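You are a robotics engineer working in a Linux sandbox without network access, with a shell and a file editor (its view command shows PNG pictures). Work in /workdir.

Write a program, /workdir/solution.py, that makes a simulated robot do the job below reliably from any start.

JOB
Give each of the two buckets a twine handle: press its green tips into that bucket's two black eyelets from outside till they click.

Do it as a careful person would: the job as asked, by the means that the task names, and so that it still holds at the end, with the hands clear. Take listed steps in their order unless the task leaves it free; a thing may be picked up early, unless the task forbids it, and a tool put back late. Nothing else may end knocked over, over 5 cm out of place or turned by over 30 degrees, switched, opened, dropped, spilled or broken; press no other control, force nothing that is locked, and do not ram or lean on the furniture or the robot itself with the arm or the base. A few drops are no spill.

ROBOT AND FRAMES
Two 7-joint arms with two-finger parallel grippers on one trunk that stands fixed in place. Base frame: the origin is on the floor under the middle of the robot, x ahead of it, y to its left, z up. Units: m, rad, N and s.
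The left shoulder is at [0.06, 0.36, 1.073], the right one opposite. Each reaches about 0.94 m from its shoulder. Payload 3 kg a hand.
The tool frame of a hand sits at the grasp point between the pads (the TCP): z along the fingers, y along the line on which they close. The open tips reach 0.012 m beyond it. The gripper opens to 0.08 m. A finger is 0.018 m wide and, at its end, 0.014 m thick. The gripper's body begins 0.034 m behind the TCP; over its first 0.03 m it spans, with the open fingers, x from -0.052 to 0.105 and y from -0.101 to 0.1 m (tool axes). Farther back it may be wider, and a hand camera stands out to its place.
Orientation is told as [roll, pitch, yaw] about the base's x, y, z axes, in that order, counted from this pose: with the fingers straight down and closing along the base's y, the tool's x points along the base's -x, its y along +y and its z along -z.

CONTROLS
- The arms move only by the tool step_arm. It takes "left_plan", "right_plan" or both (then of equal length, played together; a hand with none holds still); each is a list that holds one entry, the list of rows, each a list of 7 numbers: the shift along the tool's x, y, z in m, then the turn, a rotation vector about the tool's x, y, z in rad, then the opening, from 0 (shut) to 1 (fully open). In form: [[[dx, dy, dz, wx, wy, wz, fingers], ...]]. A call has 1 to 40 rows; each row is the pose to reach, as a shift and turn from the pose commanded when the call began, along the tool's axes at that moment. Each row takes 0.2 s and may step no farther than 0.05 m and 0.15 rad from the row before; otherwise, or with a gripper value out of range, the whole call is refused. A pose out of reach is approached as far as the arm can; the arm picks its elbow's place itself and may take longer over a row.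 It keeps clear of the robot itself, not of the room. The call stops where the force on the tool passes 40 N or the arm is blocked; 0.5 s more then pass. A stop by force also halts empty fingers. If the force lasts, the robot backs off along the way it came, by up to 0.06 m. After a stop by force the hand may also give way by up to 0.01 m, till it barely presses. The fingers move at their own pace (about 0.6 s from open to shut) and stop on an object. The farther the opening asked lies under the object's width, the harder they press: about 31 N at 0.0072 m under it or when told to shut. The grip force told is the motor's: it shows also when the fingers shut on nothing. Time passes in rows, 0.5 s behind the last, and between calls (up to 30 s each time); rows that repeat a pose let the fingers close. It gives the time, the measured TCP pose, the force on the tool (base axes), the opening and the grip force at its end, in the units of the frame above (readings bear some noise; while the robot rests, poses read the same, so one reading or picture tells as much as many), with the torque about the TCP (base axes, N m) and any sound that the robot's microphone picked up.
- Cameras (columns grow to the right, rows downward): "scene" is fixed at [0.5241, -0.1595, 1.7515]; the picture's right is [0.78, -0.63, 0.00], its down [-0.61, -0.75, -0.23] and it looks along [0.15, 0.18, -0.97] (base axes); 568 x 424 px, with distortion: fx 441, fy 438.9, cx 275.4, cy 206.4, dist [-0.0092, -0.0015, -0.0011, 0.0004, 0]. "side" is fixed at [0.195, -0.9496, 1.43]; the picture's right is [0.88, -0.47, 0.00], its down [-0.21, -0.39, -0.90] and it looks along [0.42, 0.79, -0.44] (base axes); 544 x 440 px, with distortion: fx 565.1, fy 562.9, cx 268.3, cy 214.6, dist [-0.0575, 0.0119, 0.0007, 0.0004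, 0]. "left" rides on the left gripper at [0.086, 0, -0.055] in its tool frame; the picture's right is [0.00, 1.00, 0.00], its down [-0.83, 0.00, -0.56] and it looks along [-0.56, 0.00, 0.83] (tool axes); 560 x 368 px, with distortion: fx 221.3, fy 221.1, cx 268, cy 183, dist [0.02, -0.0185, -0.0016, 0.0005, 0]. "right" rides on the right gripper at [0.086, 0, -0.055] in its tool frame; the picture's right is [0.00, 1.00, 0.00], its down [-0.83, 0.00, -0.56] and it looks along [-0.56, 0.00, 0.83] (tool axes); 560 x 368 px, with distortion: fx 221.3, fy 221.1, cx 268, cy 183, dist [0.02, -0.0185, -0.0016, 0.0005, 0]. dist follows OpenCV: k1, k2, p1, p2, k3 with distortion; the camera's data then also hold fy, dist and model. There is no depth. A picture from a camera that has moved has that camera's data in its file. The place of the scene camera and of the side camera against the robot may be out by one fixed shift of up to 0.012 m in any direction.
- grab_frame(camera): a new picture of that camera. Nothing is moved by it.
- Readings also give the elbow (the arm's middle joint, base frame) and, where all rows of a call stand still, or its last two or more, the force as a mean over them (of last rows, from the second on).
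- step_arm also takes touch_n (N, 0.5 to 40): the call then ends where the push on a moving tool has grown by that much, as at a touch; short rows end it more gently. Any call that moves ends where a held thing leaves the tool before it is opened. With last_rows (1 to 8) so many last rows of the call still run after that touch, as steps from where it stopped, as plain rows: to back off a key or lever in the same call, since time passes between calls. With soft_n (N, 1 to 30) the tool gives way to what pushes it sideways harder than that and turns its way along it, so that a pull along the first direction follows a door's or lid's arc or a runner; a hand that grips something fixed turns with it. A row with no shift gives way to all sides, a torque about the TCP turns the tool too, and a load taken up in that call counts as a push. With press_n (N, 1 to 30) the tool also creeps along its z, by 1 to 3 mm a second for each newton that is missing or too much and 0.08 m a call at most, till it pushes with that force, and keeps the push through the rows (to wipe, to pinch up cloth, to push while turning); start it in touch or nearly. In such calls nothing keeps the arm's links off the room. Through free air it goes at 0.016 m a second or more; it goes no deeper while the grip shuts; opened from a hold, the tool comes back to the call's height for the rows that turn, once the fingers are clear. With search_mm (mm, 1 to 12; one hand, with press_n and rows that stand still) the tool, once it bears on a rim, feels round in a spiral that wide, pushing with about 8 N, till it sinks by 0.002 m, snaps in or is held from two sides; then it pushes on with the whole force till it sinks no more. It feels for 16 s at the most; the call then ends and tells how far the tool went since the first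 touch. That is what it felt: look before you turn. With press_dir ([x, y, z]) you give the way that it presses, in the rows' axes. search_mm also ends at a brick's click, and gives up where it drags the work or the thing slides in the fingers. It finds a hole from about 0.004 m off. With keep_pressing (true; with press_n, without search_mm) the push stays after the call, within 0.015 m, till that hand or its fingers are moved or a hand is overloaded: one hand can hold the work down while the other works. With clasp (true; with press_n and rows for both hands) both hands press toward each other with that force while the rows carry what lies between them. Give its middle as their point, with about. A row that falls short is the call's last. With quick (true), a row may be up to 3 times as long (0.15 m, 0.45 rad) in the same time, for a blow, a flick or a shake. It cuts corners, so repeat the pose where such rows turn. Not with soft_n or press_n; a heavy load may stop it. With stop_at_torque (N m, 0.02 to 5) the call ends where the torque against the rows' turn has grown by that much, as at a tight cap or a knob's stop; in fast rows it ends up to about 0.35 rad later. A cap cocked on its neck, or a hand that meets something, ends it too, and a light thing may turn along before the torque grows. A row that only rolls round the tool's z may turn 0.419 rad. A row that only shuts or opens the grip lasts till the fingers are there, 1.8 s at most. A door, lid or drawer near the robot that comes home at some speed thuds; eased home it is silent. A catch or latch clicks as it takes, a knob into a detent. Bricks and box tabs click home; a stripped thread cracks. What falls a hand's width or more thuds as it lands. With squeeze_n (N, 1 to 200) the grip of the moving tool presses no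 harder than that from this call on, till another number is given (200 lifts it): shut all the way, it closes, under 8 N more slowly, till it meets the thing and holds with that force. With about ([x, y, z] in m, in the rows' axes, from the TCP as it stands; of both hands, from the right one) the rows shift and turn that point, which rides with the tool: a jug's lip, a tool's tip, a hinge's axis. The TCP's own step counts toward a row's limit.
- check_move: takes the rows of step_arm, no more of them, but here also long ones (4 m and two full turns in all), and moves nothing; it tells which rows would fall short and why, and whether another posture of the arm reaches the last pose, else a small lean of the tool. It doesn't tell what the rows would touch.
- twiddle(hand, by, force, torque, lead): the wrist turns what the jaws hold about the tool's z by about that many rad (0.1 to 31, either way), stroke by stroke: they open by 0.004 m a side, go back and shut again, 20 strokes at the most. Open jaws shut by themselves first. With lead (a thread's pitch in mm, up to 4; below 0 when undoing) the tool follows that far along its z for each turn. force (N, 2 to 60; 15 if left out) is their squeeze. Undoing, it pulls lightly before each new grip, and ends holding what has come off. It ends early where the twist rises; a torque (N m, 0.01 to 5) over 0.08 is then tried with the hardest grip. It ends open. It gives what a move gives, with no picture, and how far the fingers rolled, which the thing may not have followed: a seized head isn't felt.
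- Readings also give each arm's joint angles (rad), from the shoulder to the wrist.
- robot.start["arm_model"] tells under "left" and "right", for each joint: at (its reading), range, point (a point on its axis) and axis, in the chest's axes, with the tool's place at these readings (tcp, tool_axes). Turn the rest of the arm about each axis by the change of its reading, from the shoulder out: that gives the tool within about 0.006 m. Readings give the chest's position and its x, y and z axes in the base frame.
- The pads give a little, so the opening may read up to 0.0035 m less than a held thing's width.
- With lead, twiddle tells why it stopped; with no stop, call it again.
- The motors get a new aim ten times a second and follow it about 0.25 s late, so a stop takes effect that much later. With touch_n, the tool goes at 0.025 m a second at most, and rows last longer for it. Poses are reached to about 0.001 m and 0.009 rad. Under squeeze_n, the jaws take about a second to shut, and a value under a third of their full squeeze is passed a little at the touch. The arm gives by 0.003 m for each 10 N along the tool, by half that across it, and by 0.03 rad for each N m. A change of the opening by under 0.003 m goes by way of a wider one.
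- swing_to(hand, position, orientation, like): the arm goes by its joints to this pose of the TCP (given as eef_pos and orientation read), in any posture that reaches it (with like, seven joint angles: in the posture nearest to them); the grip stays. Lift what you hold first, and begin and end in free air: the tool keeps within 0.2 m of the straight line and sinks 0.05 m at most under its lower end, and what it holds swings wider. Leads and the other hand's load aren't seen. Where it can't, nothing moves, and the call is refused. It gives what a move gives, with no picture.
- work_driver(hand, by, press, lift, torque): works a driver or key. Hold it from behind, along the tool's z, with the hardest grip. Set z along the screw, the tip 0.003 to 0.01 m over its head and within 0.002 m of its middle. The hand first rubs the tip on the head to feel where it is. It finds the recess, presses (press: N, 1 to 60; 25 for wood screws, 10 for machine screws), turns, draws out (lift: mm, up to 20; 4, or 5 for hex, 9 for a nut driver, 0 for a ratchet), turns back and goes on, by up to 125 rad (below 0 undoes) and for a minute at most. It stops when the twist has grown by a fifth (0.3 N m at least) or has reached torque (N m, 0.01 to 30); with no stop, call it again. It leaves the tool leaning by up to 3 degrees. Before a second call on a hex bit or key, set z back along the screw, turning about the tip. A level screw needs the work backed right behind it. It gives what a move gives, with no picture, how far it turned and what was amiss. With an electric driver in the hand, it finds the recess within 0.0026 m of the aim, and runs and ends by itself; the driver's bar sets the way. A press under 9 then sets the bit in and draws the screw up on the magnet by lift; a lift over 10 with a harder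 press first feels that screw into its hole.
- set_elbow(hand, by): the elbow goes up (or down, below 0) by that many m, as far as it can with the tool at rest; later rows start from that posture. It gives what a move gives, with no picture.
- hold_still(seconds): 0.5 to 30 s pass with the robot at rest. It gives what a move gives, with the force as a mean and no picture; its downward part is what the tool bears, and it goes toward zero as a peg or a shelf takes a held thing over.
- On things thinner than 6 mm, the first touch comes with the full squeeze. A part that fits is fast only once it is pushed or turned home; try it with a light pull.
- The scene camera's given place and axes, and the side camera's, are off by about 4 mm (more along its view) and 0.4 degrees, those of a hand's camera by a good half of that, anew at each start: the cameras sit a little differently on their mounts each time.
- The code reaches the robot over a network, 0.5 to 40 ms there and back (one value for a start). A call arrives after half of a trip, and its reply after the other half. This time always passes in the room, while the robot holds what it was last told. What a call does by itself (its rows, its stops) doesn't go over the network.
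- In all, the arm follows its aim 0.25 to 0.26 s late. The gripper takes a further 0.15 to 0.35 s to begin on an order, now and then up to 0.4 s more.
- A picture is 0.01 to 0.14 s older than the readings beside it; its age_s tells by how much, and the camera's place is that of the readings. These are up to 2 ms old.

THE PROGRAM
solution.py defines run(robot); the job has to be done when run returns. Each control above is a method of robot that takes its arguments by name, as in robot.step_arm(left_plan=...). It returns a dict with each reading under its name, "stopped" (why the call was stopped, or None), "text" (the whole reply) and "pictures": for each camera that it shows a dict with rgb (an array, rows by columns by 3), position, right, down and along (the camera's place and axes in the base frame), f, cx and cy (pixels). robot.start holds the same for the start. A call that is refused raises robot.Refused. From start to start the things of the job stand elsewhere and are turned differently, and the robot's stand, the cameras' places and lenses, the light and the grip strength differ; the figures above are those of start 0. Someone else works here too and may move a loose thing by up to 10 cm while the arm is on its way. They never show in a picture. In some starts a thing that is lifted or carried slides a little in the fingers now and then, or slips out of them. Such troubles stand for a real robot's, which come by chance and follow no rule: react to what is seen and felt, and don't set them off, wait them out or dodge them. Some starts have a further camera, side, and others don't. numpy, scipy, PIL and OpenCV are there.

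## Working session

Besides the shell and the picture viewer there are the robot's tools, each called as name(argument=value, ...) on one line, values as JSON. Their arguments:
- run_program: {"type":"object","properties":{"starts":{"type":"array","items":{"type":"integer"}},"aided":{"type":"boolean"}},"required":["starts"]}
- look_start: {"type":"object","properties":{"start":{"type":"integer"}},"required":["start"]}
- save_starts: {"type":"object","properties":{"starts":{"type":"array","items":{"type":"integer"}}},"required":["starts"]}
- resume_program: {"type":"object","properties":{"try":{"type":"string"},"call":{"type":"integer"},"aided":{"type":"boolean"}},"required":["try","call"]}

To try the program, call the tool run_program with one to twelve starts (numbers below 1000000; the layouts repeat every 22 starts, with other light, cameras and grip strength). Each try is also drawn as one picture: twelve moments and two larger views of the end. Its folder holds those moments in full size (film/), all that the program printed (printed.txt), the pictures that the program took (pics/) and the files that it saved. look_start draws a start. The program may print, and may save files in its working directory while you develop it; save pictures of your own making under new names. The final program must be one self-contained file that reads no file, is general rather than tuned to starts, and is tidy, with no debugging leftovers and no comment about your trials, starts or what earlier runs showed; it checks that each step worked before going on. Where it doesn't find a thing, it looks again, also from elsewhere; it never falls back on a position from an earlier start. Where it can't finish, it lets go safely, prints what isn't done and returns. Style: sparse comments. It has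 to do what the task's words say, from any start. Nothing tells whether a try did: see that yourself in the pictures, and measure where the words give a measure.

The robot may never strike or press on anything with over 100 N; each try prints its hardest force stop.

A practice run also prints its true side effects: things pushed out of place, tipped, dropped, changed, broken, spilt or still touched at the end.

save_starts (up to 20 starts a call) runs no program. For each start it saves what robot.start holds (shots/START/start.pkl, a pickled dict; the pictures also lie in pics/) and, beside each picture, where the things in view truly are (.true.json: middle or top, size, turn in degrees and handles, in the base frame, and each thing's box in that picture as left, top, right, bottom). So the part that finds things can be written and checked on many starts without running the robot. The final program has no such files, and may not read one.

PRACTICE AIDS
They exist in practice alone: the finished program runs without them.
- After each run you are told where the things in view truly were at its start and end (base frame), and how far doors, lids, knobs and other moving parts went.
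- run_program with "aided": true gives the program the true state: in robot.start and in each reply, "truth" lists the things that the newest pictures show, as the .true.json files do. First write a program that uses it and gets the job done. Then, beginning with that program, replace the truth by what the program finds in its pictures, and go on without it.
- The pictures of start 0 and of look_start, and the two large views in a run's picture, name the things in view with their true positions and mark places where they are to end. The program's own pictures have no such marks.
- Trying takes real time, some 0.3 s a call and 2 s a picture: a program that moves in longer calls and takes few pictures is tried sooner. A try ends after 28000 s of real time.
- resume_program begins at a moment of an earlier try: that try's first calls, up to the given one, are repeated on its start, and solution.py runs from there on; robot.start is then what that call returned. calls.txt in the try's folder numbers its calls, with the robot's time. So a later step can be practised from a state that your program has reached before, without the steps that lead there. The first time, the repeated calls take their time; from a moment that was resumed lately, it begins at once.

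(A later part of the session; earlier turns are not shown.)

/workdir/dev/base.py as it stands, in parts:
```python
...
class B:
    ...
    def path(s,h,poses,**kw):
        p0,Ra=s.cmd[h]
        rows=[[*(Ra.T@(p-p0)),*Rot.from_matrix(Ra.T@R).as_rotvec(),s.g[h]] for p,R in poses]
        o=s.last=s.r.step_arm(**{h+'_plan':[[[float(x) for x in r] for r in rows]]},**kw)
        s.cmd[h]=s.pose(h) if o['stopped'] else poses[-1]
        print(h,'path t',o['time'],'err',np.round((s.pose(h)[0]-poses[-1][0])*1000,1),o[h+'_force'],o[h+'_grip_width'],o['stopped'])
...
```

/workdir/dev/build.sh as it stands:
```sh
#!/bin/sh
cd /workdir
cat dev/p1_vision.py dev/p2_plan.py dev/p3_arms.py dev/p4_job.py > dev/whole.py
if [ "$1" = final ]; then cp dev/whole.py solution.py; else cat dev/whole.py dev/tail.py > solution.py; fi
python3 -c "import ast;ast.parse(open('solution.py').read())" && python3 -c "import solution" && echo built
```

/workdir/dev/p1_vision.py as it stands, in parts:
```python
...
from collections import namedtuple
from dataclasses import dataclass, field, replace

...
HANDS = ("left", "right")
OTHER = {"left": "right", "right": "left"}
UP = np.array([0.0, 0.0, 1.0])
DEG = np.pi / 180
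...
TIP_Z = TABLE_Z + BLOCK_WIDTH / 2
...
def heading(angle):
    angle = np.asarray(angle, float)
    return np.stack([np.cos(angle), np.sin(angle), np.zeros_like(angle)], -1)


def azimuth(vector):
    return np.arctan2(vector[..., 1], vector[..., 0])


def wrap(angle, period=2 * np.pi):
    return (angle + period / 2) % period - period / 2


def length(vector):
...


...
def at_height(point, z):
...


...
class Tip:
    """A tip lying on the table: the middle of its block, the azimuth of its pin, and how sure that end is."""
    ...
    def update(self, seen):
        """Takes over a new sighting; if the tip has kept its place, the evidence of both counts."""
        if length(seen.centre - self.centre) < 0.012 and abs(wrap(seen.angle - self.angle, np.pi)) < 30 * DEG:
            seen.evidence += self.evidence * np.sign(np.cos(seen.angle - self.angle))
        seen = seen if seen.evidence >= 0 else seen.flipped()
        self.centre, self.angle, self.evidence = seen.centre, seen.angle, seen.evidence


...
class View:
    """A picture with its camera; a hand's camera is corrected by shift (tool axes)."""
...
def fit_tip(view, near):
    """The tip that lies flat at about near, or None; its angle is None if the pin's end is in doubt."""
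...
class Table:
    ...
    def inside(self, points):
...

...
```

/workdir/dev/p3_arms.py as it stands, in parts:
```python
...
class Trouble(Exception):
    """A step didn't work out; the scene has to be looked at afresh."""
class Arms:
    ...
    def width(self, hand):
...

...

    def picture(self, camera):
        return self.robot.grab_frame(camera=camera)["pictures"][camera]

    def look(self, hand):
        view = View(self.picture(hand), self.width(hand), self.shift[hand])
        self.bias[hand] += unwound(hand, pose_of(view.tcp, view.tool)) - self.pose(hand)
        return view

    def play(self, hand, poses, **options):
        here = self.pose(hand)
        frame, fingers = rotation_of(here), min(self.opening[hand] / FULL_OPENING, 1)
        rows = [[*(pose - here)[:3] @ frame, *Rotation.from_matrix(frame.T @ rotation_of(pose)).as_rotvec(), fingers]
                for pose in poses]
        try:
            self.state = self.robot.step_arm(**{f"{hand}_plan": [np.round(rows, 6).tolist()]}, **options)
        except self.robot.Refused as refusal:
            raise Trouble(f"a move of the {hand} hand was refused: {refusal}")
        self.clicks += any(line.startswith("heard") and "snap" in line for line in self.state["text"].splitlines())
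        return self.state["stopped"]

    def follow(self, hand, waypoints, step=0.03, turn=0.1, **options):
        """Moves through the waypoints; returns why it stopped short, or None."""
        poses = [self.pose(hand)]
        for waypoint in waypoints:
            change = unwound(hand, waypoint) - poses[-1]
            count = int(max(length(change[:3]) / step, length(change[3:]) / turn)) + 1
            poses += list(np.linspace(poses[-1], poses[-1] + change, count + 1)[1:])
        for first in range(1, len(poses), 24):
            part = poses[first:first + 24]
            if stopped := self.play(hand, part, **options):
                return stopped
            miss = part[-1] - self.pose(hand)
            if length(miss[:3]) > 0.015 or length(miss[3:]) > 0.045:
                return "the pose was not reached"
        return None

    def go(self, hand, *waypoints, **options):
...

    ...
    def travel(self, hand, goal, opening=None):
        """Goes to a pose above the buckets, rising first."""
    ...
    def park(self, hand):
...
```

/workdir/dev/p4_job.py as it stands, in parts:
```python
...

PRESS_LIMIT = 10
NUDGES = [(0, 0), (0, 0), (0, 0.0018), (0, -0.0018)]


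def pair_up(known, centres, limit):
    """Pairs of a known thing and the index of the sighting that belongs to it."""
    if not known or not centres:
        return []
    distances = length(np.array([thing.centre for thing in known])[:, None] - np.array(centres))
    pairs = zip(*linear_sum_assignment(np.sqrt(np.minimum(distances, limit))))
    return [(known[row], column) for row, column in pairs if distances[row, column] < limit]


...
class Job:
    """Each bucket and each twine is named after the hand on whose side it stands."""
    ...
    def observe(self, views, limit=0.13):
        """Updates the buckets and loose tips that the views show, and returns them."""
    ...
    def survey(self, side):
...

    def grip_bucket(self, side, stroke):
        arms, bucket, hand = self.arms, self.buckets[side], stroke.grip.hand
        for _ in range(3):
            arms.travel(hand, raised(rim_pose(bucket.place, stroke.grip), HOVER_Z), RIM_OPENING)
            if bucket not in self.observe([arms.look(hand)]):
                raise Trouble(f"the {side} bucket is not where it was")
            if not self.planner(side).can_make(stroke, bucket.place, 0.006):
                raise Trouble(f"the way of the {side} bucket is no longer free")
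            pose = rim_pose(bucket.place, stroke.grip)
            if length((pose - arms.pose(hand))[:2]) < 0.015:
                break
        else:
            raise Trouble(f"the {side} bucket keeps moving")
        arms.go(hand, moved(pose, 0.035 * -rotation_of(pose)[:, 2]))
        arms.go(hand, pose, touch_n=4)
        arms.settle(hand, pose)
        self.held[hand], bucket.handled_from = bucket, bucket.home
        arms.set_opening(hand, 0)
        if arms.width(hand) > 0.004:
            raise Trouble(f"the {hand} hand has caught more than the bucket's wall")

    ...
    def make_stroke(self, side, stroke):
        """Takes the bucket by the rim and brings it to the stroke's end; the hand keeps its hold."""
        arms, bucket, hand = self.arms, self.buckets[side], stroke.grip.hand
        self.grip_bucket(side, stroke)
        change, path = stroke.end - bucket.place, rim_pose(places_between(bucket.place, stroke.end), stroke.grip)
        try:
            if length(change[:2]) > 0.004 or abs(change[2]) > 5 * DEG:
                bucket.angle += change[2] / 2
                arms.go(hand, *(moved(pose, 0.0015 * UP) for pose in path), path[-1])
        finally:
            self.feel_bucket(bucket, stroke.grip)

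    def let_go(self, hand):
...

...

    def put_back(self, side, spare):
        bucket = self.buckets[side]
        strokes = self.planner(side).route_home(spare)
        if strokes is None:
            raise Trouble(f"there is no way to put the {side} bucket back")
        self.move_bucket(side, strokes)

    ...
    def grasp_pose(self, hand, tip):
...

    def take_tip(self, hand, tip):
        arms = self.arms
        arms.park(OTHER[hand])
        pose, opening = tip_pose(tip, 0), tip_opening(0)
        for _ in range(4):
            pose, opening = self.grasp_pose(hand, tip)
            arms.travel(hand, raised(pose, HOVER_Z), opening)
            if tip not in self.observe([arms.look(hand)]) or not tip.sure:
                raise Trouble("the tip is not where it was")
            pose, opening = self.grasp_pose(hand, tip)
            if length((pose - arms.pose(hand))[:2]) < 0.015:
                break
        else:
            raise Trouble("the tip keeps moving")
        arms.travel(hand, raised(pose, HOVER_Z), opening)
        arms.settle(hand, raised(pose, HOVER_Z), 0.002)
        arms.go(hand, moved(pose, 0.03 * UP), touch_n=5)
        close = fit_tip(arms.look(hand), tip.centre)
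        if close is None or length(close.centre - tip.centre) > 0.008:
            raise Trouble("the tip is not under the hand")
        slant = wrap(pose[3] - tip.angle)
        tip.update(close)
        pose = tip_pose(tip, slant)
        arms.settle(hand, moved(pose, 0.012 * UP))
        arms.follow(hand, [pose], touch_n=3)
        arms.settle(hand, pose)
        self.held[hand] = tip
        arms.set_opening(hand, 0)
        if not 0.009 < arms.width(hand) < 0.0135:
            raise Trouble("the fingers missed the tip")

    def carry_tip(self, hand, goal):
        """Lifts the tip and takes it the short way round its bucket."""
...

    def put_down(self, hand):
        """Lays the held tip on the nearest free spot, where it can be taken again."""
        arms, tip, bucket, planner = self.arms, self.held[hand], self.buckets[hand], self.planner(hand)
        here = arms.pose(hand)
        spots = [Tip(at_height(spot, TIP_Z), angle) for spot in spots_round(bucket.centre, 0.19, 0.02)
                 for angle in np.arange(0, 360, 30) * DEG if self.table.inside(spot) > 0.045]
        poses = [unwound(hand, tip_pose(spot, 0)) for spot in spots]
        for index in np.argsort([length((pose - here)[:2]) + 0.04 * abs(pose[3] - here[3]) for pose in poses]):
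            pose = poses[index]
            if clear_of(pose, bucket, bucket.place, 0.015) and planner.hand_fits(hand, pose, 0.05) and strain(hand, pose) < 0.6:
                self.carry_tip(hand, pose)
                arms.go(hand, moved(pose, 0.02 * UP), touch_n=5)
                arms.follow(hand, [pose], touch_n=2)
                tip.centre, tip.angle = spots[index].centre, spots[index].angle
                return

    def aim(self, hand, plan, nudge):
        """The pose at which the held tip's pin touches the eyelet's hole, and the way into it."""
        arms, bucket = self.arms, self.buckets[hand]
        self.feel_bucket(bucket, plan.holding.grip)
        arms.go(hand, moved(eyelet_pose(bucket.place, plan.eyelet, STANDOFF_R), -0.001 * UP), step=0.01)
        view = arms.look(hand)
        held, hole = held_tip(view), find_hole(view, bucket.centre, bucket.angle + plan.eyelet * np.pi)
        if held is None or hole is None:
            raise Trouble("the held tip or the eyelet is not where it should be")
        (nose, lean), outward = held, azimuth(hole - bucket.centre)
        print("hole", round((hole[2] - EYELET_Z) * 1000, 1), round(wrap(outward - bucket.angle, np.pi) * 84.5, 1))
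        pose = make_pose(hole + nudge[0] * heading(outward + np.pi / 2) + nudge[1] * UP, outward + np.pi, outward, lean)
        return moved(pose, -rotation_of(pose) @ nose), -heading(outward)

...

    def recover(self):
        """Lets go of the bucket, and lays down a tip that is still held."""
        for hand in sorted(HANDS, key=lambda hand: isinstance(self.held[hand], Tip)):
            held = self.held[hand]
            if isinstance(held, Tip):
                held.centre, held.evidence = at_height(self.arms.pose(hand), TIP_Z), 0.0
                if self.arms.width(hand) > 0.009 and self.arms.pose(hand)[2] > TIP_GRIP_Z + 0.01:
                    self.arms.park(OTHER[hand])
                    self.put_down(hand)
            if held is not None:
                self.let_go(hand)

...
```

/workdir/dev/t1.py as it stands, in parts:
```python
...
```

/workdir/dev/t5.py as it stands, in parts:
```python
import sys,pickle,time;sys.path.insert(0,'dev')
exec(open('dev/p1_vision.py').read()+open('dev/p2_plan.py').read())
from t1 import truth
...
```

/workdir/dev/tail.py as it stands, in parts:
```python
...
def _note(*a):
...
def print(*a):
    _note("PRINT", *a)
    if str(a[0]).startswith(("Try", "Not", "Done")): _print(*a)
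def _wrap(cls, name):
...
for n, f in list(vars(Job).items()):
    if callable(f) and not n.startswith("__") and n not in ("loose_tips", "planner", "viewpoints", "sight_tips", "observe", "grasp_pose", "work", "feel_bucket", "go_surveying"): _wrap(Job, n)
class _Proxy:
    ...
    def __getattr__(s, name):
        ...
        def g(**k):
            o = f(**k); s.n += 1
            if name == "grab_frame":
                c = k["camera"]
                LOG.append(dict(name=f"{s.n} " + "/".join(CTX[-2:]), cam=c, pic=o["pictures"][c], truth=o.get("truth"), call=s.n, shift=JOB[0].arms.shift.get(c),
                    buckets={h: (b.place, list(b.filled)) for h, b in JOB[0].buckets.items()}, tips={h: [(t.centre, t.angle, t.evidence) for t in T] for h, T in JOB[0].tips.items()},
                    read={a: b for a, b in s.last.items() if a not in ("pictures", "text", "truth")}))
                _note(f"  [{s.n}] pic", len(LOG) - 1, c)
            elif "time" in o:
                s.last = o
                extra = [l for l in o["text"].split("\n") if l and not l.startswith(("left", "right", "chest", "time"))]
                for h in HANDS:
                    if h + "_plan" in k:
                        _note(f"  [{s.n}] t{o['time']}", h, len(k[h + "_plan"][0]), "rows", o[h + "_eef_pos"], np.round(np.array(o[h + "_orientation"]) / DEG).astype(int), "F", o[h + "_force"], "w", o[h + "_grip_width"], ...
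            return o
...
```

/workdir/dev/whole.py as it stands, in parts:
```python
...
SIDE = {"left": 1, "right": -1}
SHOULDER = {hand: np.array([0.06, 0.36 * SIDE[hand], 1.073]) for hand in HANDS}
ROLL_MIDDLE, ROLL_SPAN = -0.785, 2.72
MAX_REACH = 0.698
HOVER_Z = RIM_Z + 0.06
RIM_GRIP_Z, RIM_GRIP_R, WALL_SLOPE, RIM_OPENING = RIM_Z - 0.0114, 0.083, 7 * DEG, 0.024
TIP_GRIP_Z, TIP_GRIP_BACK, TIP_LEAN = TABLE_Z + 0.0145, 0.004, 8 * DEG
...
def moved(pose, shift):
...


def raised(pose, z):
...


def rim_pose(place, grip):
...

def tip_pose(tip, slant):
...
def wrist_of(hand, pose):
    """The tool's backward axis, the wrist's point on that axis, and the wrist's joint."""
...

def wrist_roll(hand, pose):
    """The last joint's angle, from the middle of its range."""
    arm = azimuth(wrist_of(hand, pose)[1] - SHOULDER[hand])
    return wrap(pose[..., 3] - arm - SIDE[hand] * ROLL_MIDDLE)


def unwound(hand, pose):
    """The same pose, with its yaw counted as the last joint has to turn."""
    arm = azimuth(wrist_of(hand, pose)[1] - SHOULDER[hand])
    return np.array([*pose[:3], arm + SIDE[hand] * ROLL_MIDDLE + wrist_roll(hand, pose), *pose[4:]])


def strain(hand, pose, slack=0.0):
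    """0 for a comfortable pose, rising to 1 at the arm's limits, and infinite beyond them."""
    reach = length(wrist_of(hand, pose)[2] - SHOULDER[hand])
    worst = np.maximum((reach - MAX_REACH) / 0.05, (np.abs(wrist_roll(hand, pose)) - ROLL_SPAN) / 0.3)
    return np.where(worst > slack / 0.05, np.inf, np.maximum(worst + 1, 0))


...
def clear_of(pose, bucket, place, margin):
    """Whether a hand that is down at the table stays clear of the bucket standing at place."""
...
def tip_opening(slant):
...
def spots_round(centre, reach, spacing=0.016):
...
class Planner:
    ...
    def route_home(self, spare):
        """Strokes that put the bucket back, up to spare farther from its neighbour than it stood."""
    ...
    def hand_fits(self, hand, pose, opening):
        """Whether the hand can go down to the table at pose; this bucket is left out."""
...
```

```bash
cd /workdir && cp -r dev dev_bak1 && python3 - <<'E'
import re
def sub(path, a, b):
    s=open(path).read(); assert s.count(a)==1,(path,a,s.count(a)); open(path,'w').write(s.replace(a,b))
P1,P2,P3,P4=[f'dev/{n}.py' for n in('p1_vision','p2_plan','p3_arms','p4_job')]
sub(P1,"seen.evidence += self.evidence * np.sign","seen.evidence += min(self.evidence, 0.5) * np.sign")
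sub(P2,'''def wrist_roll(hand, pose):
    """The last joint's angle, from the middle of its range."""
    arm = azimuth(wrist_of(hand, pose)[1] - SHOULDER[hand])
    return wrap(pose[..., 3] - arm - SIDE[hand] * ROLL_MIDDLE)


def unwound(hand, pose):
    """The same pose, with its yaw counted as the last joint has to turn."""
    arm = azimuth(wrist_of(hand, pose)[1] - SHOULDER[hand])
    return np.array([*pose[:3], arm + SIDE[hand] * ROLL_MIDDLE + wrist_roll(hand, pose), *pose[4:]])
''','''def arm_azimuth(hand, pose):
    return azimuth(wrist_of(hand, pose)[1] - SHOULDER[hand])


def wrist_roll(hand, pose):
    """The last joint's angle, from the middle of its range."""
    return wrap(pose[..., 3] - arm_azimuth(hand, pose) - SIDE[hand] * ROLL_MIDDLE)


def unwound(hand, pose):
    """The same pose, with its yaw counted as the last joint has to turn."""
    yaw = arm_azimuth(hand, pose) + SIDE[hand] * ROLL_MIDDLE + wrist_roll(hand, pose)
    return np.array([*pose[:3], yaw, *pose[4:]])
''')
sub(P2,'''    worst = np.maximum((reach - MAX_REACH) / 0.05, (np.abs(wrist_roll(hand, pose)) - ROLL_SPAN) / 0.3)
''','''    roll, across_body = SIDE[hand] * wrist_roll(hand, pose), -SIDE[hand] * arm_azimuth(hand, pose)
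    roll = np.maximum(roll, 0.75 * np.maximum(across_body - 0.3, 0) - roll)
    worst = np.maximum((reach - MAX_REACH) / 0.05, (roll - ROLL_SPAN) / 0.3)
''')
sub(P3,'''    def picture(self, camera):
        return self.robot.grab_frame(camera=camera)["pictures"][camera]

    def look(self, hand):
        view = View(self.picture(hand), self.width(hand), self.shift[hand])
''','''    def look(self, hand):
        view = View(self.robot.grab_frame(camera=hand)["pictures"][hand], self.width(hand), self.shift[hand])
''')
sub(P3,'''    def play(self, hand, poses, **options):
        here = self.pose(hand)
''','''    def interpolate(self, hand, waypoints, step, turn):
        poses = [self.pose(hand)]
        for waypoint in waypoints:
            change = unwound(hand, waypoint) - poses[-1]
            count = int(max(length(change[:3]) / step, length(change[3:]) / turn)) + 1
            poses += list(np.linspace(poses[-1], poses[-1] + change, count + 1)[1:])
        return poses[1:]

    def rows(self, hand, poses):
        here = self.pose(hand)
''')
sub(P3,'''        try:
            self.state = self.robot.step_arm(**{f"{hand}_plan": [np.round(rows, 6).tolist()]}, **options)
''','''        return {f"{hand}_plan": [np.round(rows, 6).tolist()]}

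    def can_reach(self, hand, *waypoints):
        rows = self.rows(hand, self.interpolate(hand, waypoints, 0.06, 0.3))
        return "fall short" not in self.robot.check_move(**rows)["text"]

    def play(self, hand, poses, **options):
        try:
            self.state = self.robot.step_arm(**self.rows(hand, poses), **options)
''')
sub(P3,'''        poses = [self.pose(hand)]
        for waypoint in waypoints:
            change = unwound(hand, waypoint) - poses[-1]
            count = int(max(length(change[:3]) / step, length(change[3:]) / turn)) + 1
            poses += list(np.linspace(poses[-1], poses[-1] + change, count + 1)[1:])
        for first in range(1, len(poses), 24):
''','''        poses = self.interpolate(hand, waypoints, step, turn)
        for first in range(0, len(poses), 24):
''')
sub(P4,'''    def grip_bucket(self, side, stroke):
        arms, bucket, hand = self.arms, self.buckets[side], stroke.grip.hand
        for _ in range(3):
            arms.travel(hand, raised(rim_pose(bucket.place, stroke.grip), HOVER_Z), RIM_OPENING)
''','''    def make_way(self, hand, pose):
        """Draws the other hand back with its tip until this one can come down at pose."""
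        arms, other = self.arms, OTHER[hand]
        for _ in range(4):
            if self.held[other] is None or arms.can_reach(hand, raised(pose, HOVER_Z), pose):
                return
            arms.go(other, moved(arms.pose(other), -0.018 * heading(arms.pose(other)[3])), step=0.01)
        raise Trouble("the hands are in each other's way")

    def grip_bucket(self, side, stroke):
        arms, bucket, hand = self.arms, self.buckets[side], stroke.grip.hand
        pose = rim_pose(bucket.place, stroke.grip)
        for _ in range(3):
            self.make_way(hand, pose)
            arms.travel(hand, raised(pose, HOVER_Z), RIM_OPENING)
''')
sub(P4,'''                arms.go(hand, *(moved(pose, 0.0015 * UP) for pose in path), path[-1])
''','''                arms.go(hand, *(moved(pose, -0.0005 * UP) for pose in path))
''')
sub(P4,'''        pose, opening = tip_pose(tip, 0), tip_opening(0)
        for _ in range(4):
            pose, opening = self.grasp_pose(hand, tip)
''','''        pose, opening = self.grasp_pose(hand, tip)
        for _ in range(4):
''')
sub(P4,'''        close = fit_tip(arms.look(hand), tip.centre)
        if close is None or length(close.centre - tip.centre) > 0.008:
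            raise Trouble("the tip is not under the hand")
        slant = wrap(pose[3] - tip.angle)
        tip.update(close)
        pose = tip_pose(tip, slant)
''','''        slant, close = wrap(pose[3] - tip.angle), fit_tip(arms.look(hand), tip.centre)
        if close is None or length(close.centre - tip.centre) > 0.008:
            raise Trouble("the tip is not under the hand")
        tip.update(close)
        if abs(wrap(tip.angle + slant - pose[3])) > 20 * DEG:
            raise Trouble("the tip points another way")
        pose = tip_pose(tip, slant)
''')
s=open(P4).read()
a=s.index('    def put_down(self, hand):'); b=s.index('    def aim(')
s=s[:a]+'''    def put_down(self, hand):
        """Lays the held tip on the nearest free spot, where it can be taken again."""
        arms, tip, bucket, planner = self.arms, self.held[hand], self.buckets[hand], self.planner(hand)
        self.observe([arms.look(each) for each in HANDS])
        arms.park(OTHER[hand])
        here = arms.pose(hand)
        spots = [Tip(at_height(spot, TIP_Z), angle) for spot in spots_round(bucket.centre, 0.19, 0.02)
                 for angle in np.arange(0, 360, 30) * DEG if self.table.inside(spot) > 0.045]
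        poses = [unwound(hand, tip_pose(spot, 0)) for spot in spots]
        for index in np.argsort([length((pose - here)[:2]) + 0.04 * abs(pose[3] - here[3]) for pose in poses]):
            pose = poses[index]
            if (clear_of(pose, bucket, bucket.place, 0.02) and planner.hand_fits(hand, pose, 0.05)
                    and strain(hand, pose) < 0.6):
                self.carry_tip(hand, pose)
                arms.go(hand, raised(pose, arms.pose(hand)[2]))
                arms.go(hand, moved(pose, 0.02 * UP), touch_n=5)
                arms.follow(hand, [pose], touch_n=2)
                tip.centre, tip.angle = spots[index].centre, spots[index].angle
                return

'''+s[b:]
a=s.index('    def recover(self):')
s=s[:a]+'''    # The whole job

    def holds_tip_aloft(self, hand):
        return (isinstance(self.held[hand], Tip) and self.arms.width(hand) > 0.009
                and self.arms.pose(hand)[2] > TIP_GRIP_Z + 0.012)

    def free_hands(self):
        """Lets go of the bucket, and lays down a tip that is still held."""
        for hand in sorted(HANDS, key=lambda hand: isinstance(self.held[hand], Tip)):
            if isinstance(self.held[hand], Tip):
                self.held[hand].centre, self.held[hand].evidence = at_height(self.arms.pose(hand), TIP_Z), 0.0
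            for _ in range(3):
                if self.holds_tip_aloft(hand):
                    with reporting():
                        self.put_down(hand)
            if self.held[hand] is not None:
                with reporting():
                    self.let_go(hand)

    def persist(self, step, *arguments):
        """Tries a step until it works or has failed too often; returns whether it worked."""
        for _ in range(ATTEMPTS):
            with reporting():
                step(*arguments)
                return True
            self.free_hands()
        return False

    def fit_handle(self, side):
        while self.tips[side]:
            self.survey(side)
            self.fit_tip(side)

    def work(self):
        if not self.persist(self.first_look):
            print("Not done: the buckets and tips were not found, so no handle is fitted.")
            return
        for side in 2 * HANDS:
            if self.tips[side]:
                self.persist(self.fit_handle, side)
                self.persist(self.put_back, side)
        for hand in HANDS:
            self.persist(self.arms.park, hand)
        for side, bucket in self.buckets.items():
            if len(bucket.filled) < 2:
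                print(f"Not done: {2 - len(bucket.filled)} of the {side} bucket's eyelets got no tip.")


def run(robot):
    Job(robot).work()
'''
s=s.replace('''    def put_back(self, side, spare):
        bucket = self.buckets[side]
        strokes = self.planner(side).route_home(spare)
''','''    def put_back(self, side):
        strokes = self.planner(side).route_home(0.025 if self.tips[OTHER[side]] else 0)
''')
s=s.replace('''PRESS_LIMIT = 10
''','''ATTEMPTS = 6
PRESS_LIMIT = 10
''').replace('''def pair_up(''','''@contextmanager
def reporting():
    try:
        yield
    except Trouble as trouble:
        print(f"Trouble: {trouble}.")


def pair_up(''')
open(P4,'w').write(s)
sub(P1,"from dataclasses","from contextlib import contextmanager\nfrom dataclasses")
sub('dev/tail.py','("Try", "Not", "Done")','("Trouble", "Not", "Done")')
sub('dev/tail.py','"feel_bucket", "go_surveying"','"feel_bucket", "go_surveying", "persist", "holds_tip_aloft", "make_way", "fit_handle"')
sub('dev/tail.py','''            elif "time" in o:''','''            elif name == "check_move": _note(f"  [{s.n}] check", o["text"][:160])
            elif "time" in o:''')
E
dev/build.sh && python3 dev/t5.py | cut -c1-170 | grep -i -c none
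```

```text
built
0
```

run_program(starts=[4,2,3,5,6,7], aided=true)

```text
start 4: the program ran to its end; ended at 361 s after 243 calls; force stops 0; side effects: none; picture: runs/012_start4/film.png
truly, at the start (base frame, m): tipped twine middle [0.744, 0.264, 0.742]; handle tip middle [0.638, 0.222, 0.746], turned 9.0 degrees; handle tip middle [0.63, 0.27, 0.746], turned 9.0 degrees; tipped twine middle [0.764, -0.301, 0.742]; handle tip middle [0.683, -0.307, 0.746], turned -34.0 degrees; handle tip middle [0.656, -0.347, 0.746], turned -34.0 degrees; eyelet bucket middle [0.71, -0.135, 0.812], turned 147.0 degrees; eyelet bucket middle [0.71, 0.075, 0.812], turned 123.0 degrees; orange treat box left inner wall middle [0.688, -0.417, 0.741], turned to 0.0 degrees (shut 90.0, open 0.0); orange treat box left front ear middle [0.613, -0.478, 0.741], turned to -0.0 degrees (shut 90.0, open 0.0); orange treat box left wall top middle [0.688, -0.444, 0.741], turned to -0.0 degrees (shut 90.0, open 0.0)
truly, at the end (base frame, m): tipped twine middle [0.715, 0.131, 0.804]; handle tip middle [0.799, 0.077, 0.87], turned -110.0 degrees; handle tip middle [0.615, 0.116, 0.87], turned 7.0 degrees; tipped twine middle [0.721, -0.167, 0.806]; handle tip middle [0.802, -0.113, 0.87], turned -54.0 degrees; handle tip middle [0.619, -0.157, 0.87], turned 28.0 degrees; orange treat box left front ear middle [0.613, -0.478, 0.741], turned to -0.0 degrees (shut 90.0, open 0.0); orange treat box left inner wall middle [0.688, -0.417, 0.741], turned to 0.0 degrees (shut 90.0, open 0.0); orange treat box left wall top middle [0.688, -0.444, 0.741], turned to -0.0 degrees (shut 90.0, open 0.0); orange treat box left outer wall middle [0.688, -0.472, 0.741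], turned to -0.0 degrees (shut 90.0, open 0.0); orange treat box front wall middle [0.612, -0.58, 0.741], turned to 0.0 degrees (shut 90.0, open 0.0); orange treat box middle [0.688, -0.58, 0.741], turned -90.0 degrees; orange treat box left back ear middle [0.763, -0.478, 0.741], turned to 0.0 degrees (shut 90.0, open 0.0); orange treat box right front ear middle [0.613, -0.682, 0.741], turned to -0.0 degrees (shut 90.0, open 0.0); eyelet bucket middle [0.711, -0.135, 0.812], turned 149.0 degrees; orange treat box back wall middle [0.764, -0.58, 0.741], turned to -0.0 degrees (shut 90.0, open 0.0)
truly, parts that move: orange treat box left inner wall turns from 90 (shut) to 0 (open) degrees: 0 at the start, 0 to 0 on the way, 0 at the end; orange treat box left front ear turns from 90 (shut) to 0 (open) degrees: -0 at the start, -0 to -0 on the way, -0 at the end; orange treat box left wall top turns from 90 (shut) to 0 (open) degrees: -0 at the start, -0 to -0 on the way, -0 at the end; orange treat box left outer wall turns from 90 (shut) to 0 (open) degrees: -0 at the start, -0 to -0 on the way, -0 at the end; orange treat box left back ear turns from 90 (shut) to 0 (open) degrees: 0 at the start, 0 to 0 on the way, 0 at the end; orange treat box left lid wing turns from 90 (shut) to 0 (open) degrees: 0 at the start, 0 to 0 on the way, 0 at the end; orange treat box front wall turns from 90 (shut) to 0 (open) degrees: 0 at the start, 0 to 0 on the way, 0 at the end; orange treat box right front ear turns from 90 (shut) to 0 (open) degrees: -0 at the start, -0 to -0 on the way, -0 at the end

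start 2: the program ran to its end; ended at 396 s after 243 calls; force stops 0; side effects: none; picture: runs/012_start2/film.png
truly, at the start (base frame, m): tipped twine middle [0.82, 0.244, 0.708]; handle tip middle [0.77, 0.165, 0.746], turned -107.0 degrees; handle tip middle [0.746, 0.207, 0.746], turned -22.0 degrees; tipped twine middle [0.756, -0.382, 0.742]; handle tip middle [0.657, -0.324, 0.746], turned -18.0 degrees; handle tip middle [0.642, -0.37, 0.746], turned -18.0 degrees; eyelet bucket middle [0.71, -0.185, 0.812], turned 147.0 degrees; eyelet bucket middle [0.71, 0.025, 0.812], turned 123.0 degrees
truly, at the end (base frame, m): tipped twine middle [0.719, 0.085, 0.803]; handle tip middle [0.8, 0.025, 0.87], turned 172.0 degrees; handle tip middle [0.62, 0.074, 0.87], turned -44.0 degrees; tipped twine middle [0.707, -0.151, 0.805]; handle tip middle [0.621, -0.205, 0.87], turned -43.0 degrees; handle tip middle [0.804, -0.167, 0.87], turned -129.0 degrees; orange treat box left front ear middle [0.613, -0.528, 0.741], turned to -0.0 degrees (shut 90.0, open 0.0); orange treat box left inner wall middle [0.688, -0.467, 0.741], turned to 0.0 degrees (shut 90.0, open 0.0); orange treat box left wall top middle [0.688, -0.494, 0.741], turned to -0.0 degrees (shut 90.0, open 0.0); orange treat box left outer wall middle [0.688, -0.522, 0.741], turned to -0.0 degrees (shut 90.0, open 0.0); orange treat box front wall middle [0.612, -0.63, 0.741], turned to 0.0 degrees (shut 90.0, open 0.0); eyelet bucket middle [0.712, -0.186, 0.812], turned 147.0 degrees; orange treat box middle [0.688, -0.63, 0.741], turned -90.0 degrees; orange treat box left back ear middle [0.763, -0.528, 0.741], turned to 0.0 degrees (shut 90.0, open 0.0); orange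 treat box right front ear middle [0.613, -0.732, 0.741], turned to -0.0 degrees (shut 90.0, open 0.0); orange treat box back wall middle [0.764, -0.63, 0.741], turned to -0.0 degrees (shut 90.0, open 0.0)
truly, parts that move: orange treat box left inner wall turns from 90 (shut) to 0 (open) degrees: 0 at the start, 0 to 0 on the way, 0 at the end; orange treat box left wall top turns from 90 (shut) to 0 (open) degrees: -0 at the start, -0 to -0 on the way, -0 at the end; orange treat box left front ear turns from 90 (shut) to 0 (open) degrees: -0 at the start, -0 to -0 on the way, -0 at the end; orange treat box left outer wall turns from 90 (shut) to 0 (open) degrees: -0 at the start, -0 to -0 on the way, -0 at the end; orange treat box left back ear turns from 90 (shut) to 0 (open) degrees: 0 at the start, 0 to 0 on the way, 0 at the end; orange treat box left lid wing turns from 90 (shut) to 0 (open) degrees: 0 at the start, 0 to 0 on the way, 0 at the end; orange treat box front wall turns from 90 (shut) to 0 (open) degrees: 0 at the start, 0 to 0 on the way, 0 at the end; orange treat box right front ear turns from 90 (shut) to 0 (open) degrees: -0 at the start, -0 to -0 on the way, -0 at the end

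start 3: the program ran to its end; ended at 348 s after 218 calls; force stops 0; side effects: none; picture: runs/012_start3/film.png
truly, at the start (base frame, m): tipped twine middle [0.674, 0.247, 0.703]; handle tip middle [0.626, 0.171, 0.746], turned -99.0 degrees; handle tip middle [0.605, 0.214, 0.746], turned -14.0 degrees; tipped twine middle [0.789, -0.397, 0.742]; handle tip middle [0.683, -0.353, 0.746], turned -11.0 degrees; handle tip middle [0.675, -0.4, 0.746], turned -11.0 degrees; eyelet bucket middle [0.71, 0.025, 0.812], turned 123.0 degrees; eyelet bucket middle [0.71, -0.185, 0.812], turned 147.0 degrees
truly, at the end (base frame, m): tipped twine middle [0.716, 0.083, 0.805]; handle tip middle [0.799, 0.029, 0.87], turned 56.0 degrees; handle tip middle [0.615, 0.069, 0.87], turned -75.0 degrees; tipped twine middle [0.716, -0.22, 0.804]; handle tip middle [0.619, -0.206, 0.87], turned 39.0 degrees; handle tip middle [0.8, -0.163, 0.87], turned -102.0 degrees; orange treat box left front ear middle [0.613, -0.528, 0.741], turned to -0.0 degrees (shut 90.0, open 0.0); orange treat box left inner wall middle [0.688, -0.467, 0.741], turned to 0.0 degrees (shut 90.0, open 0.0); orange treat box left wall top middle [0.688, -0.494, 0.741], turned to -0.0 degrees (shut 90.0, open 0.0); orange treat box left outer wall middle [0.688, -0.522, 0.741], turned to -0.0 degrees (shut 90.0, open 0.0); orange treat box front wall middle [0.612, -0.63, 0.741], turned to 0.0 degrees (shut 90.0, open 0.0); eyelet bucket middle [0.709, -0.184, 0.812], turned 148.0 degrees; orange treat box middle [0.688, -0.63, 0.741], turned -90.0 degrees; orange treat box left back ear middle [0.763, -0.528, 0.741], turned to 0.0 degrees (shut 90.0, open 0.0); orange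 treat box right front ear middle [0.613, -0.732, 0.741], turned to -0.0 degrees (shut 90.0, open 0.0); orange treat box back wall middle [0.764, -0.63, 0.741], turned to -0.0 degrees (shut 90.0, open 0.0)
truly, parts that move: orange treat box left inner wall turns from 90 (shut) to 0 (open) degrees: 0 at the start, 0 to 0 on the way, 0 at the end; orange treat box left wall top turns from 90 (shut) to 0 (open) degrees: -0 at the start, -0 to -0 on the way, -0 at the end; orange treat box left front ear turns from 90 (shut) to 0 (open) degrees: -0 at the start, -0 to -0 on the way, -0 at the end; orange treat box left outer wall turns from 90 (shut) to 0 (open) degrees: -0 at the start, -0 to -0 on the way, -0 at the end; orange treat box left back ear turns from 90 (shut) to 0 (open) degrees: 0 at the start, 0 to 0 on the way, 0 at the end; orange treat box left lid wing turns from 90 (shut) to 0 (open) degrees: 0 at the start, 0 to 0 on the way, 0 at the end; orange treat box front wall turns from 90 (shut) to 0 (open) degrees: 0 at the start, 0 to 0 on the way, 0 at the end; orange treat box right front ear turns from 90 (shut) to 0 (open) degrees: -0 at the start, -0 to -0 on the way, -0 at the end

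start 5: the program ran to its end; ended at 384 s after 247 calls; force stops 0; side effects: none; picture: runs/012_start5/film.png
truly, at the start (base frame, m): tipped twine middle [0.702, 0.278, 0.742]; handle tip middle [0.59, 0.254, 0.746], turned 0.0 degrees; handle tip middle [0.59, 0.302, 0.746], turned 0.0 degrees; tipped twine middle [0.713, -0.275, 0.742]; handle tip middle [0.604, -0.243, 0.746], turned -4.0 degrees; handle tip middle [0.6, -0.29, 0.746], turned -4.0 degrees; eyelet bucket middle [0.71, -0.085, 0.812], turned 147.0 degrees; eyelet bucket middle [0.71, 0.125, 0.812], turned 123.0 degrees
truly, at the end (base frame, m): tipped twine middle [0.711, 0.18, 0.804]; handle tip middle [0.795, 0.126, 0.87], turned 175.0 degrees; handle tip middle [0.612, 0.165, 0.87], turned 1.0 degrees; tipped twine middle [0.718, -0.117, 0.805]; handle tip middle [0.799, -0.06, 0.87], turned 122.0 degrees; handle tip middle [0.617, -0.106, 0.87], turned 48.0 degrees; orange treat box left front ear middle [0.613, -0.428, 0.741], turned to -0.0 degrees (shut 90.0, open 0.0); orange treat box front wall middle [0.612, -0.53, 0.741], turned to 0.0 degrees (shut 90.0, open 0.0); orange treat box left outer wall middle [0.688, -0.422, 0.741], turned to -0.0 degrees (shut 90.0, open 0.0); orange treat box left wall top middle [0.688, -0.394, 0.741], turned to -0.0 degrees (shut 90.0, open 0.0); orange treat box left inner wall middle [0.688, -0.367, 0.741], turned to 0.0 degrees (shut 90.0, open 0.0); orange treat box middle [0.688, -0.53, 0.741], turned -90.0 degrees; orange treat box right front ear middle [0.613, -0.632, 0.741], turned to -0.0 degrees (shut 90.0, open 0.0); orange treat box left back ear middle [0.763, -0.428, 0.741], turned to 0.0 degrees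 (shut 90.0, open 0.0); orange treat box back wall middle [0.764, -0.53, 0.741], turned to -0.0 degrees (shut 90.0, open 0.0); orange treat box right outer wall middle [0.688, -0.638, 0.741], turned to -0.0 degrees (shut 90.0, open 0.0)
truly, parts that move: orange treat box left inner wall turns from 90 (shut) to 0 (open) degrees: 0 at the start, 0 to 0 on the way, 0 at the end; orange treat box left wall top turns from 90 (shut) to 0 (open) degrees: -0 at the start, -0 to -0 on the way, -0 at the end; orange treat box left front ear turns from 90 (shut) to 0 (open) degrees: -0 at the start, -0 to -0 on the way, -0 at the end; orange treat box left outer wall turns from 90 (shut) to 0 (open) degrees: -0 at the start, -0 to -0 on the way, -0 at the end; orange treat box left back ear turns from 90 (shut) to 0 (open) degrees: 0 at the start, 0 to 0 on the way, 0 at the end; orange treat box left lid wing turns from 90 (shut) to 0 (open) degrees: 0 at the start, 0 to 0 on the way, 0 at the end; orange treat box front wall turns from 90 (shut) to 0 (open) degrees: 0 at the start, 0 to 0 on the way, 0 at the end; orange treat box right front ear turns from 90 (shut) to 0 (open) degrees: -0 at the start, -0 to -0 on the way, -0 at the end

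start 6: the program ran to its end; ended at 519 s after 290 calls; force stops 0; side effects: none; picture: runs/012_start6/film.png
truly, at the start (base frame, m): tipped twine middle [0.81, 0.304, 0.742]; handle tip middle [0.698, 0.28, 0.746], turned 0.0 degrees; handle tip middle [0.698, 0.328, 0.746], turned 0.0 degrees; tipped twine middle [0.841, -0.258, 0.742]; handle tip middle [0.732, -0.222, 0.746], turned -6.0 degrees; handle tip middle [0.727, -0.269, 0.746], turned -6.0 degrees; eyelet bucket middle [0.71, -0.085, 0.812], turned 147.0 degrees; eyelet bucket middle [0.71, 0.125, 0.812], turned 123.0 degrees
truly, at the end (base frame, m): tipped twine middle [0.715, 0.183, 0.803]; handle tip middle [0.801, 0.13, 0.87], turned 179.0 degrees; handle tip middle [0.617, 0.166, 0.87], turned -63.0 degrees; tipped twine middle [0.719, -0.113, 0.803]; handle tip middle [0.805, -0.058, 0.87], turned -169.0 degrees; handle tip middle [0.621, -0.099, 0.87], turned 20.0 degrees; orange treat box left front ear middle [0.613, -0.428, 0.741], turned to -0.0 degrees (shut 90.0, open 0.0); orange treat box front wall middle [0.612, -0.53, 0.741], turned to 0.0 degrees (shut 90.0, open 0.0); orange treat box left outer wall middle [0.688, -0.422, 0.741], turned to -0.0 degrees (shut 90.0, open 0.0); orange treat box left wall top middle [0.688, -0.394, 0.741], turned to -0.0 degrees (shut 90.0, open 0.0); orange treat box left inner wall middle [0.688, -0.367, 0.741], turned to 0.0 degrees (shut 90.0, open 0.0); orange treat box middle [0.688, -0.53, 0.741], turned -90.0 degrees; orange treat box right front ear middle [0.613, -0.632, 0.741], turned to -0.0 degrees (shut 90.0, open 0.0); orange treat box left back ear middle [0.763, -0.428, 0.741], turned to 0.0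 degrees (shut 90.0, open 0.0); orange treat box back wall middle [0.764, -0.53, 0.741], turned to -0.0 degrees (shut 90.0, open 0.0); orange treat box right outer wall middle [0.688, -0.638, 0.741], turned to -0.0 degrees (shut 90.0, open 0.0)
truly, parts that move: orange treat box left inner wall turns from 90 (shut) to 0 (open) degrees: 0 at the start, 0 to 0 on the way, 0 at the end; orange treat box left wall top turns from 90 (shut) to 0 (open) degrees: -0 at the start, -0 to -0 on the way, -0 at the end; orange treat box left front ear turns from 90 (shut) to 0 (open) degrees: -0 at the start, -0 to -0 on the way, -0 at the end; orange treat box left outer wall turns from 90 (shut) to 0 (open) degrees: -0 at the start, -0 to -0 on the way, -0 at the end; orange treat box left back ear turns from 90 (shut) to 0 (open) degrees: 0 at the start, 0 to 0 on the way, 0 at the end; orange treat box left lid wing turns from 90 (shut) to 0 (open) degrees: 0 at the start, 0 to 0 on the way, 0 at the end; orange treat box front wall turns from 90 (shut) to 0 (open) degrees: 0 at the start, 0 to 0 on the way, 0 at the end; orange treat box right front ear turns from 90 (shut) to 0 (open) degrees: -0 at the start, -0 to -0 on the way, -0 at the end

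start 7: the program ran to its end; ended at 468 s after 294 calls; force stops 0; side effects: none; picture: runs/012_start7/film.png
truly, at the start (base frame, m): tipped twine middle [0.804, 0.298, 0.742]; handle tip middle [0.692, 0.274, 0.746], turned 0.0 degrees; handle tip middle [0.692, 0.322, 0.746], turned 0.0 degrees; tipped twine middle [0.674, -0.18, 0.742]; handle tip middle [0.58, -0.105, 0.746], turned 4.0 degrees; handle tip middle [0.583, -0.153, 0.746], turned 4.0 degrees; eyelet bucket middle [0.724, -0.085, 0.812], turned 147.0 degrees; eyelet bucket middle [0.71, 0.125, 0.812], turned 123.0 degrees; orange treat box left inner wall middle [0.688, -0.367, 0.741], turned to 0.0 degrees (shut 90.0, open 0.0); orange treat box left wall top middle [0.688, -0.394, 0.741], turned to -0.0 degrees (shut 90.0, open 0.0); orange treat box left outer wall middle [0.688, -0.422, 0.741], turned to -0.0 degrees (shut 90.0, open 0.0); orange treat box left front ear middle [0.613, -0.428, 0.741], turned to -0.0 degrees (shut 90.0, open 0.0)
truly, at the end (base frame, m): tipped twine middle [0.717, 0.184, 0.803]; handle tip middle [0.802, 0.13, 0.87], turned 159.0 degrees; handle tip middle [0.618, 0.169, 0.87], turned -20.0 degrees; tipped twine middle [0.727, -0.121, 0.804]; handle tip middle [0.813, -0.067, 0.87], turned -152.0 degrees; handle tip middle [0.629, -0.105, 0.87], turned 66.0 degrees; orange treat box left front ear middle [0.613, -0.428, 0.741], turned to -0.0 degrees (shut 90.0, open 0.0); orange treat box front wall middle [0.612, -0.53, 0.741], turned to 0.0 degrees (shut 90.0, open 0.0); orange treat box left outer wall middle [0.688, -0.422, 0.741], turned to -0.0 degrees (shut 90.0, open 0.0); orange treat box left wall top middle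 [0.688, -0.394, 0.741], turned to -0.0 degrees (shut 90.0, open 0.0); orange treat box left inner wall middle [0.688, -0.367, 0.741], turned to 0.0 degrees (shut 90.0, open 0.0); orange treat box middle [0.688, -0.53, 0.741], turned -90.0 degrees; orange treat box right front ear middle [0.613, -0.632, 0.741], turned to -0.0 degrees (shut 90.0, open 0.0); orange treat box left back ear middle [0.763, -0.428, 0.741], turned to 0.0 degrees (shut 90.0, open 0.0); eyelet bucket middle [0.71, 0.149, 0.812], turned 123.0 degrees; orange treat box back wall middle [0.764, -0.53, 0.741], turned to -0.0 degrees (shut 90.0, open 0.0)
truly, parts that move: orange treat box left inner wall turns from 90 (shut) to 0 (open) degrees: 0 at the start, 0 to 0 on the way, 0 at the end; orange treat box left wall top turns from 90 (shut) to 0 (open) degrees: -0 at the start, -0 to -0 on the way, -0 at the end; orange treat box left outer wall turns from 90 (shut) to 0 (open) degrees: -0 at the start, -0 to -0 on the way, -0 at the end; orange treat box left front ear turns from 90 (shut) to 0 (open) degrees: -0 at the start, -0 to -0 on the way, -0 at the end; orange treat box left back ear turns from 90 (shut) to 0 (open) degrees: 0 at the start, 0 to 0 on the way, 0 at the end; orange treat box left lid wing turns from 90 (shut) to 0 (open) degrees: 0 at the start, 0 to 0 on the way, 0 at the end; orange treat box front wall turns from 90 (shut) to 0 (open) degrees: 0 at the start, 0 to 0 on the way, 0 at the end; orange treat box right front ear turns from 90 (shut) to 0 (open) degrees: -0 at the start, -0 to -0 on the way, -0 at the end
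```

```bash
cd /workdir; cat > dev/sum.py <<'E'
import sys,glob,re
for d in sorted(glob.glob(f'runs/{sys.argv[1]}_start*'),key=lambda d:int(d.split('start')[1])):
    L=open(d+'/trace.txt').read().split('\n')
    out=[];pk=0;press=0
    for i,l in enumerate(L):
        if l.startswith('PRINT') and l.split()[1].startswith(('Trouble','Not')): out.append(f'{i}:{l[6:120]}')
        if 'Traceback' in l: out.append(f'{i}:TRACEBACK')
        if 'press_in' in l: press+=1
    F=[(max(abs(float(x)) for x in m.group(1).split(',')),i) for i,l in enumerate(L) if (m:=re.search(r' F \[([^\]]*)\]',l))]
    held=[tuple(map(float,l.split()[2:4])) for l in L if l.startswith('PRINT held')]
    print(d[5:],'presses',press,'maxF',max(F),'checks',sum('check' in l for l in L),'short',sum('fall short' in l for l in L),'held',held,*out,sep=' ')
E
python3 dev/sum.py 012; ls runs/012_start6 runs/012_start6/film
```

```text
012_start2 presses 4 maxF (6.7, 167) checks 4 short 0 held [(-0.8, 8.0), (-1.8, 8.0), (0.4, 8.0), (-0.0, 8.0)]
012_start3 presses 4 maxF (7.2, 70) checks 4 short 0 held [(-0.7, 7.9), (-0.8, 8.0), (-0.4, 8.0), (-0.5, 8.0)]
012_start4 presses 4 maxF (5.8, 252) checks 4 short 0 held [(-0.7, 8.0), (-1.0, 8.0), (-1.0, 8.0), (0.2, 8.1)]
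012_start5 presses 4 maxF (6.7, 336) checks 4 short 0 held [(-0.9, 8.0), (-0.3, 8.0), (-0.5, 8.0), (-0.2, 8.0)]
012_start6 presses 4 maxF (6.5, 89) checks 4 short 0 held [(-1.3, 8.0), (0.2, 8.0), (-1.7, 8.0), (-2.3, 8.0)]
012_start7 presses 4 maxF (6.6, 300) checks 4 short 0 held [(-0.5, 8.0), (-1.1, 8.0), (2.3, 9.4), (-1.1, 8.0)]
runs/012_start6:
calls.txt
film
film.png
log.pkl
pics
printed.txt
solution.py
trace.txt

runs/012_start6/film:
00_0s.png
01_26s.png
02_66s.png
03_83s.png
04_115s.png
05_147s.png
06_190s.png
07_240s.png
08_300s.png
09_353s.png
10_441s.png
11_519s.png
```

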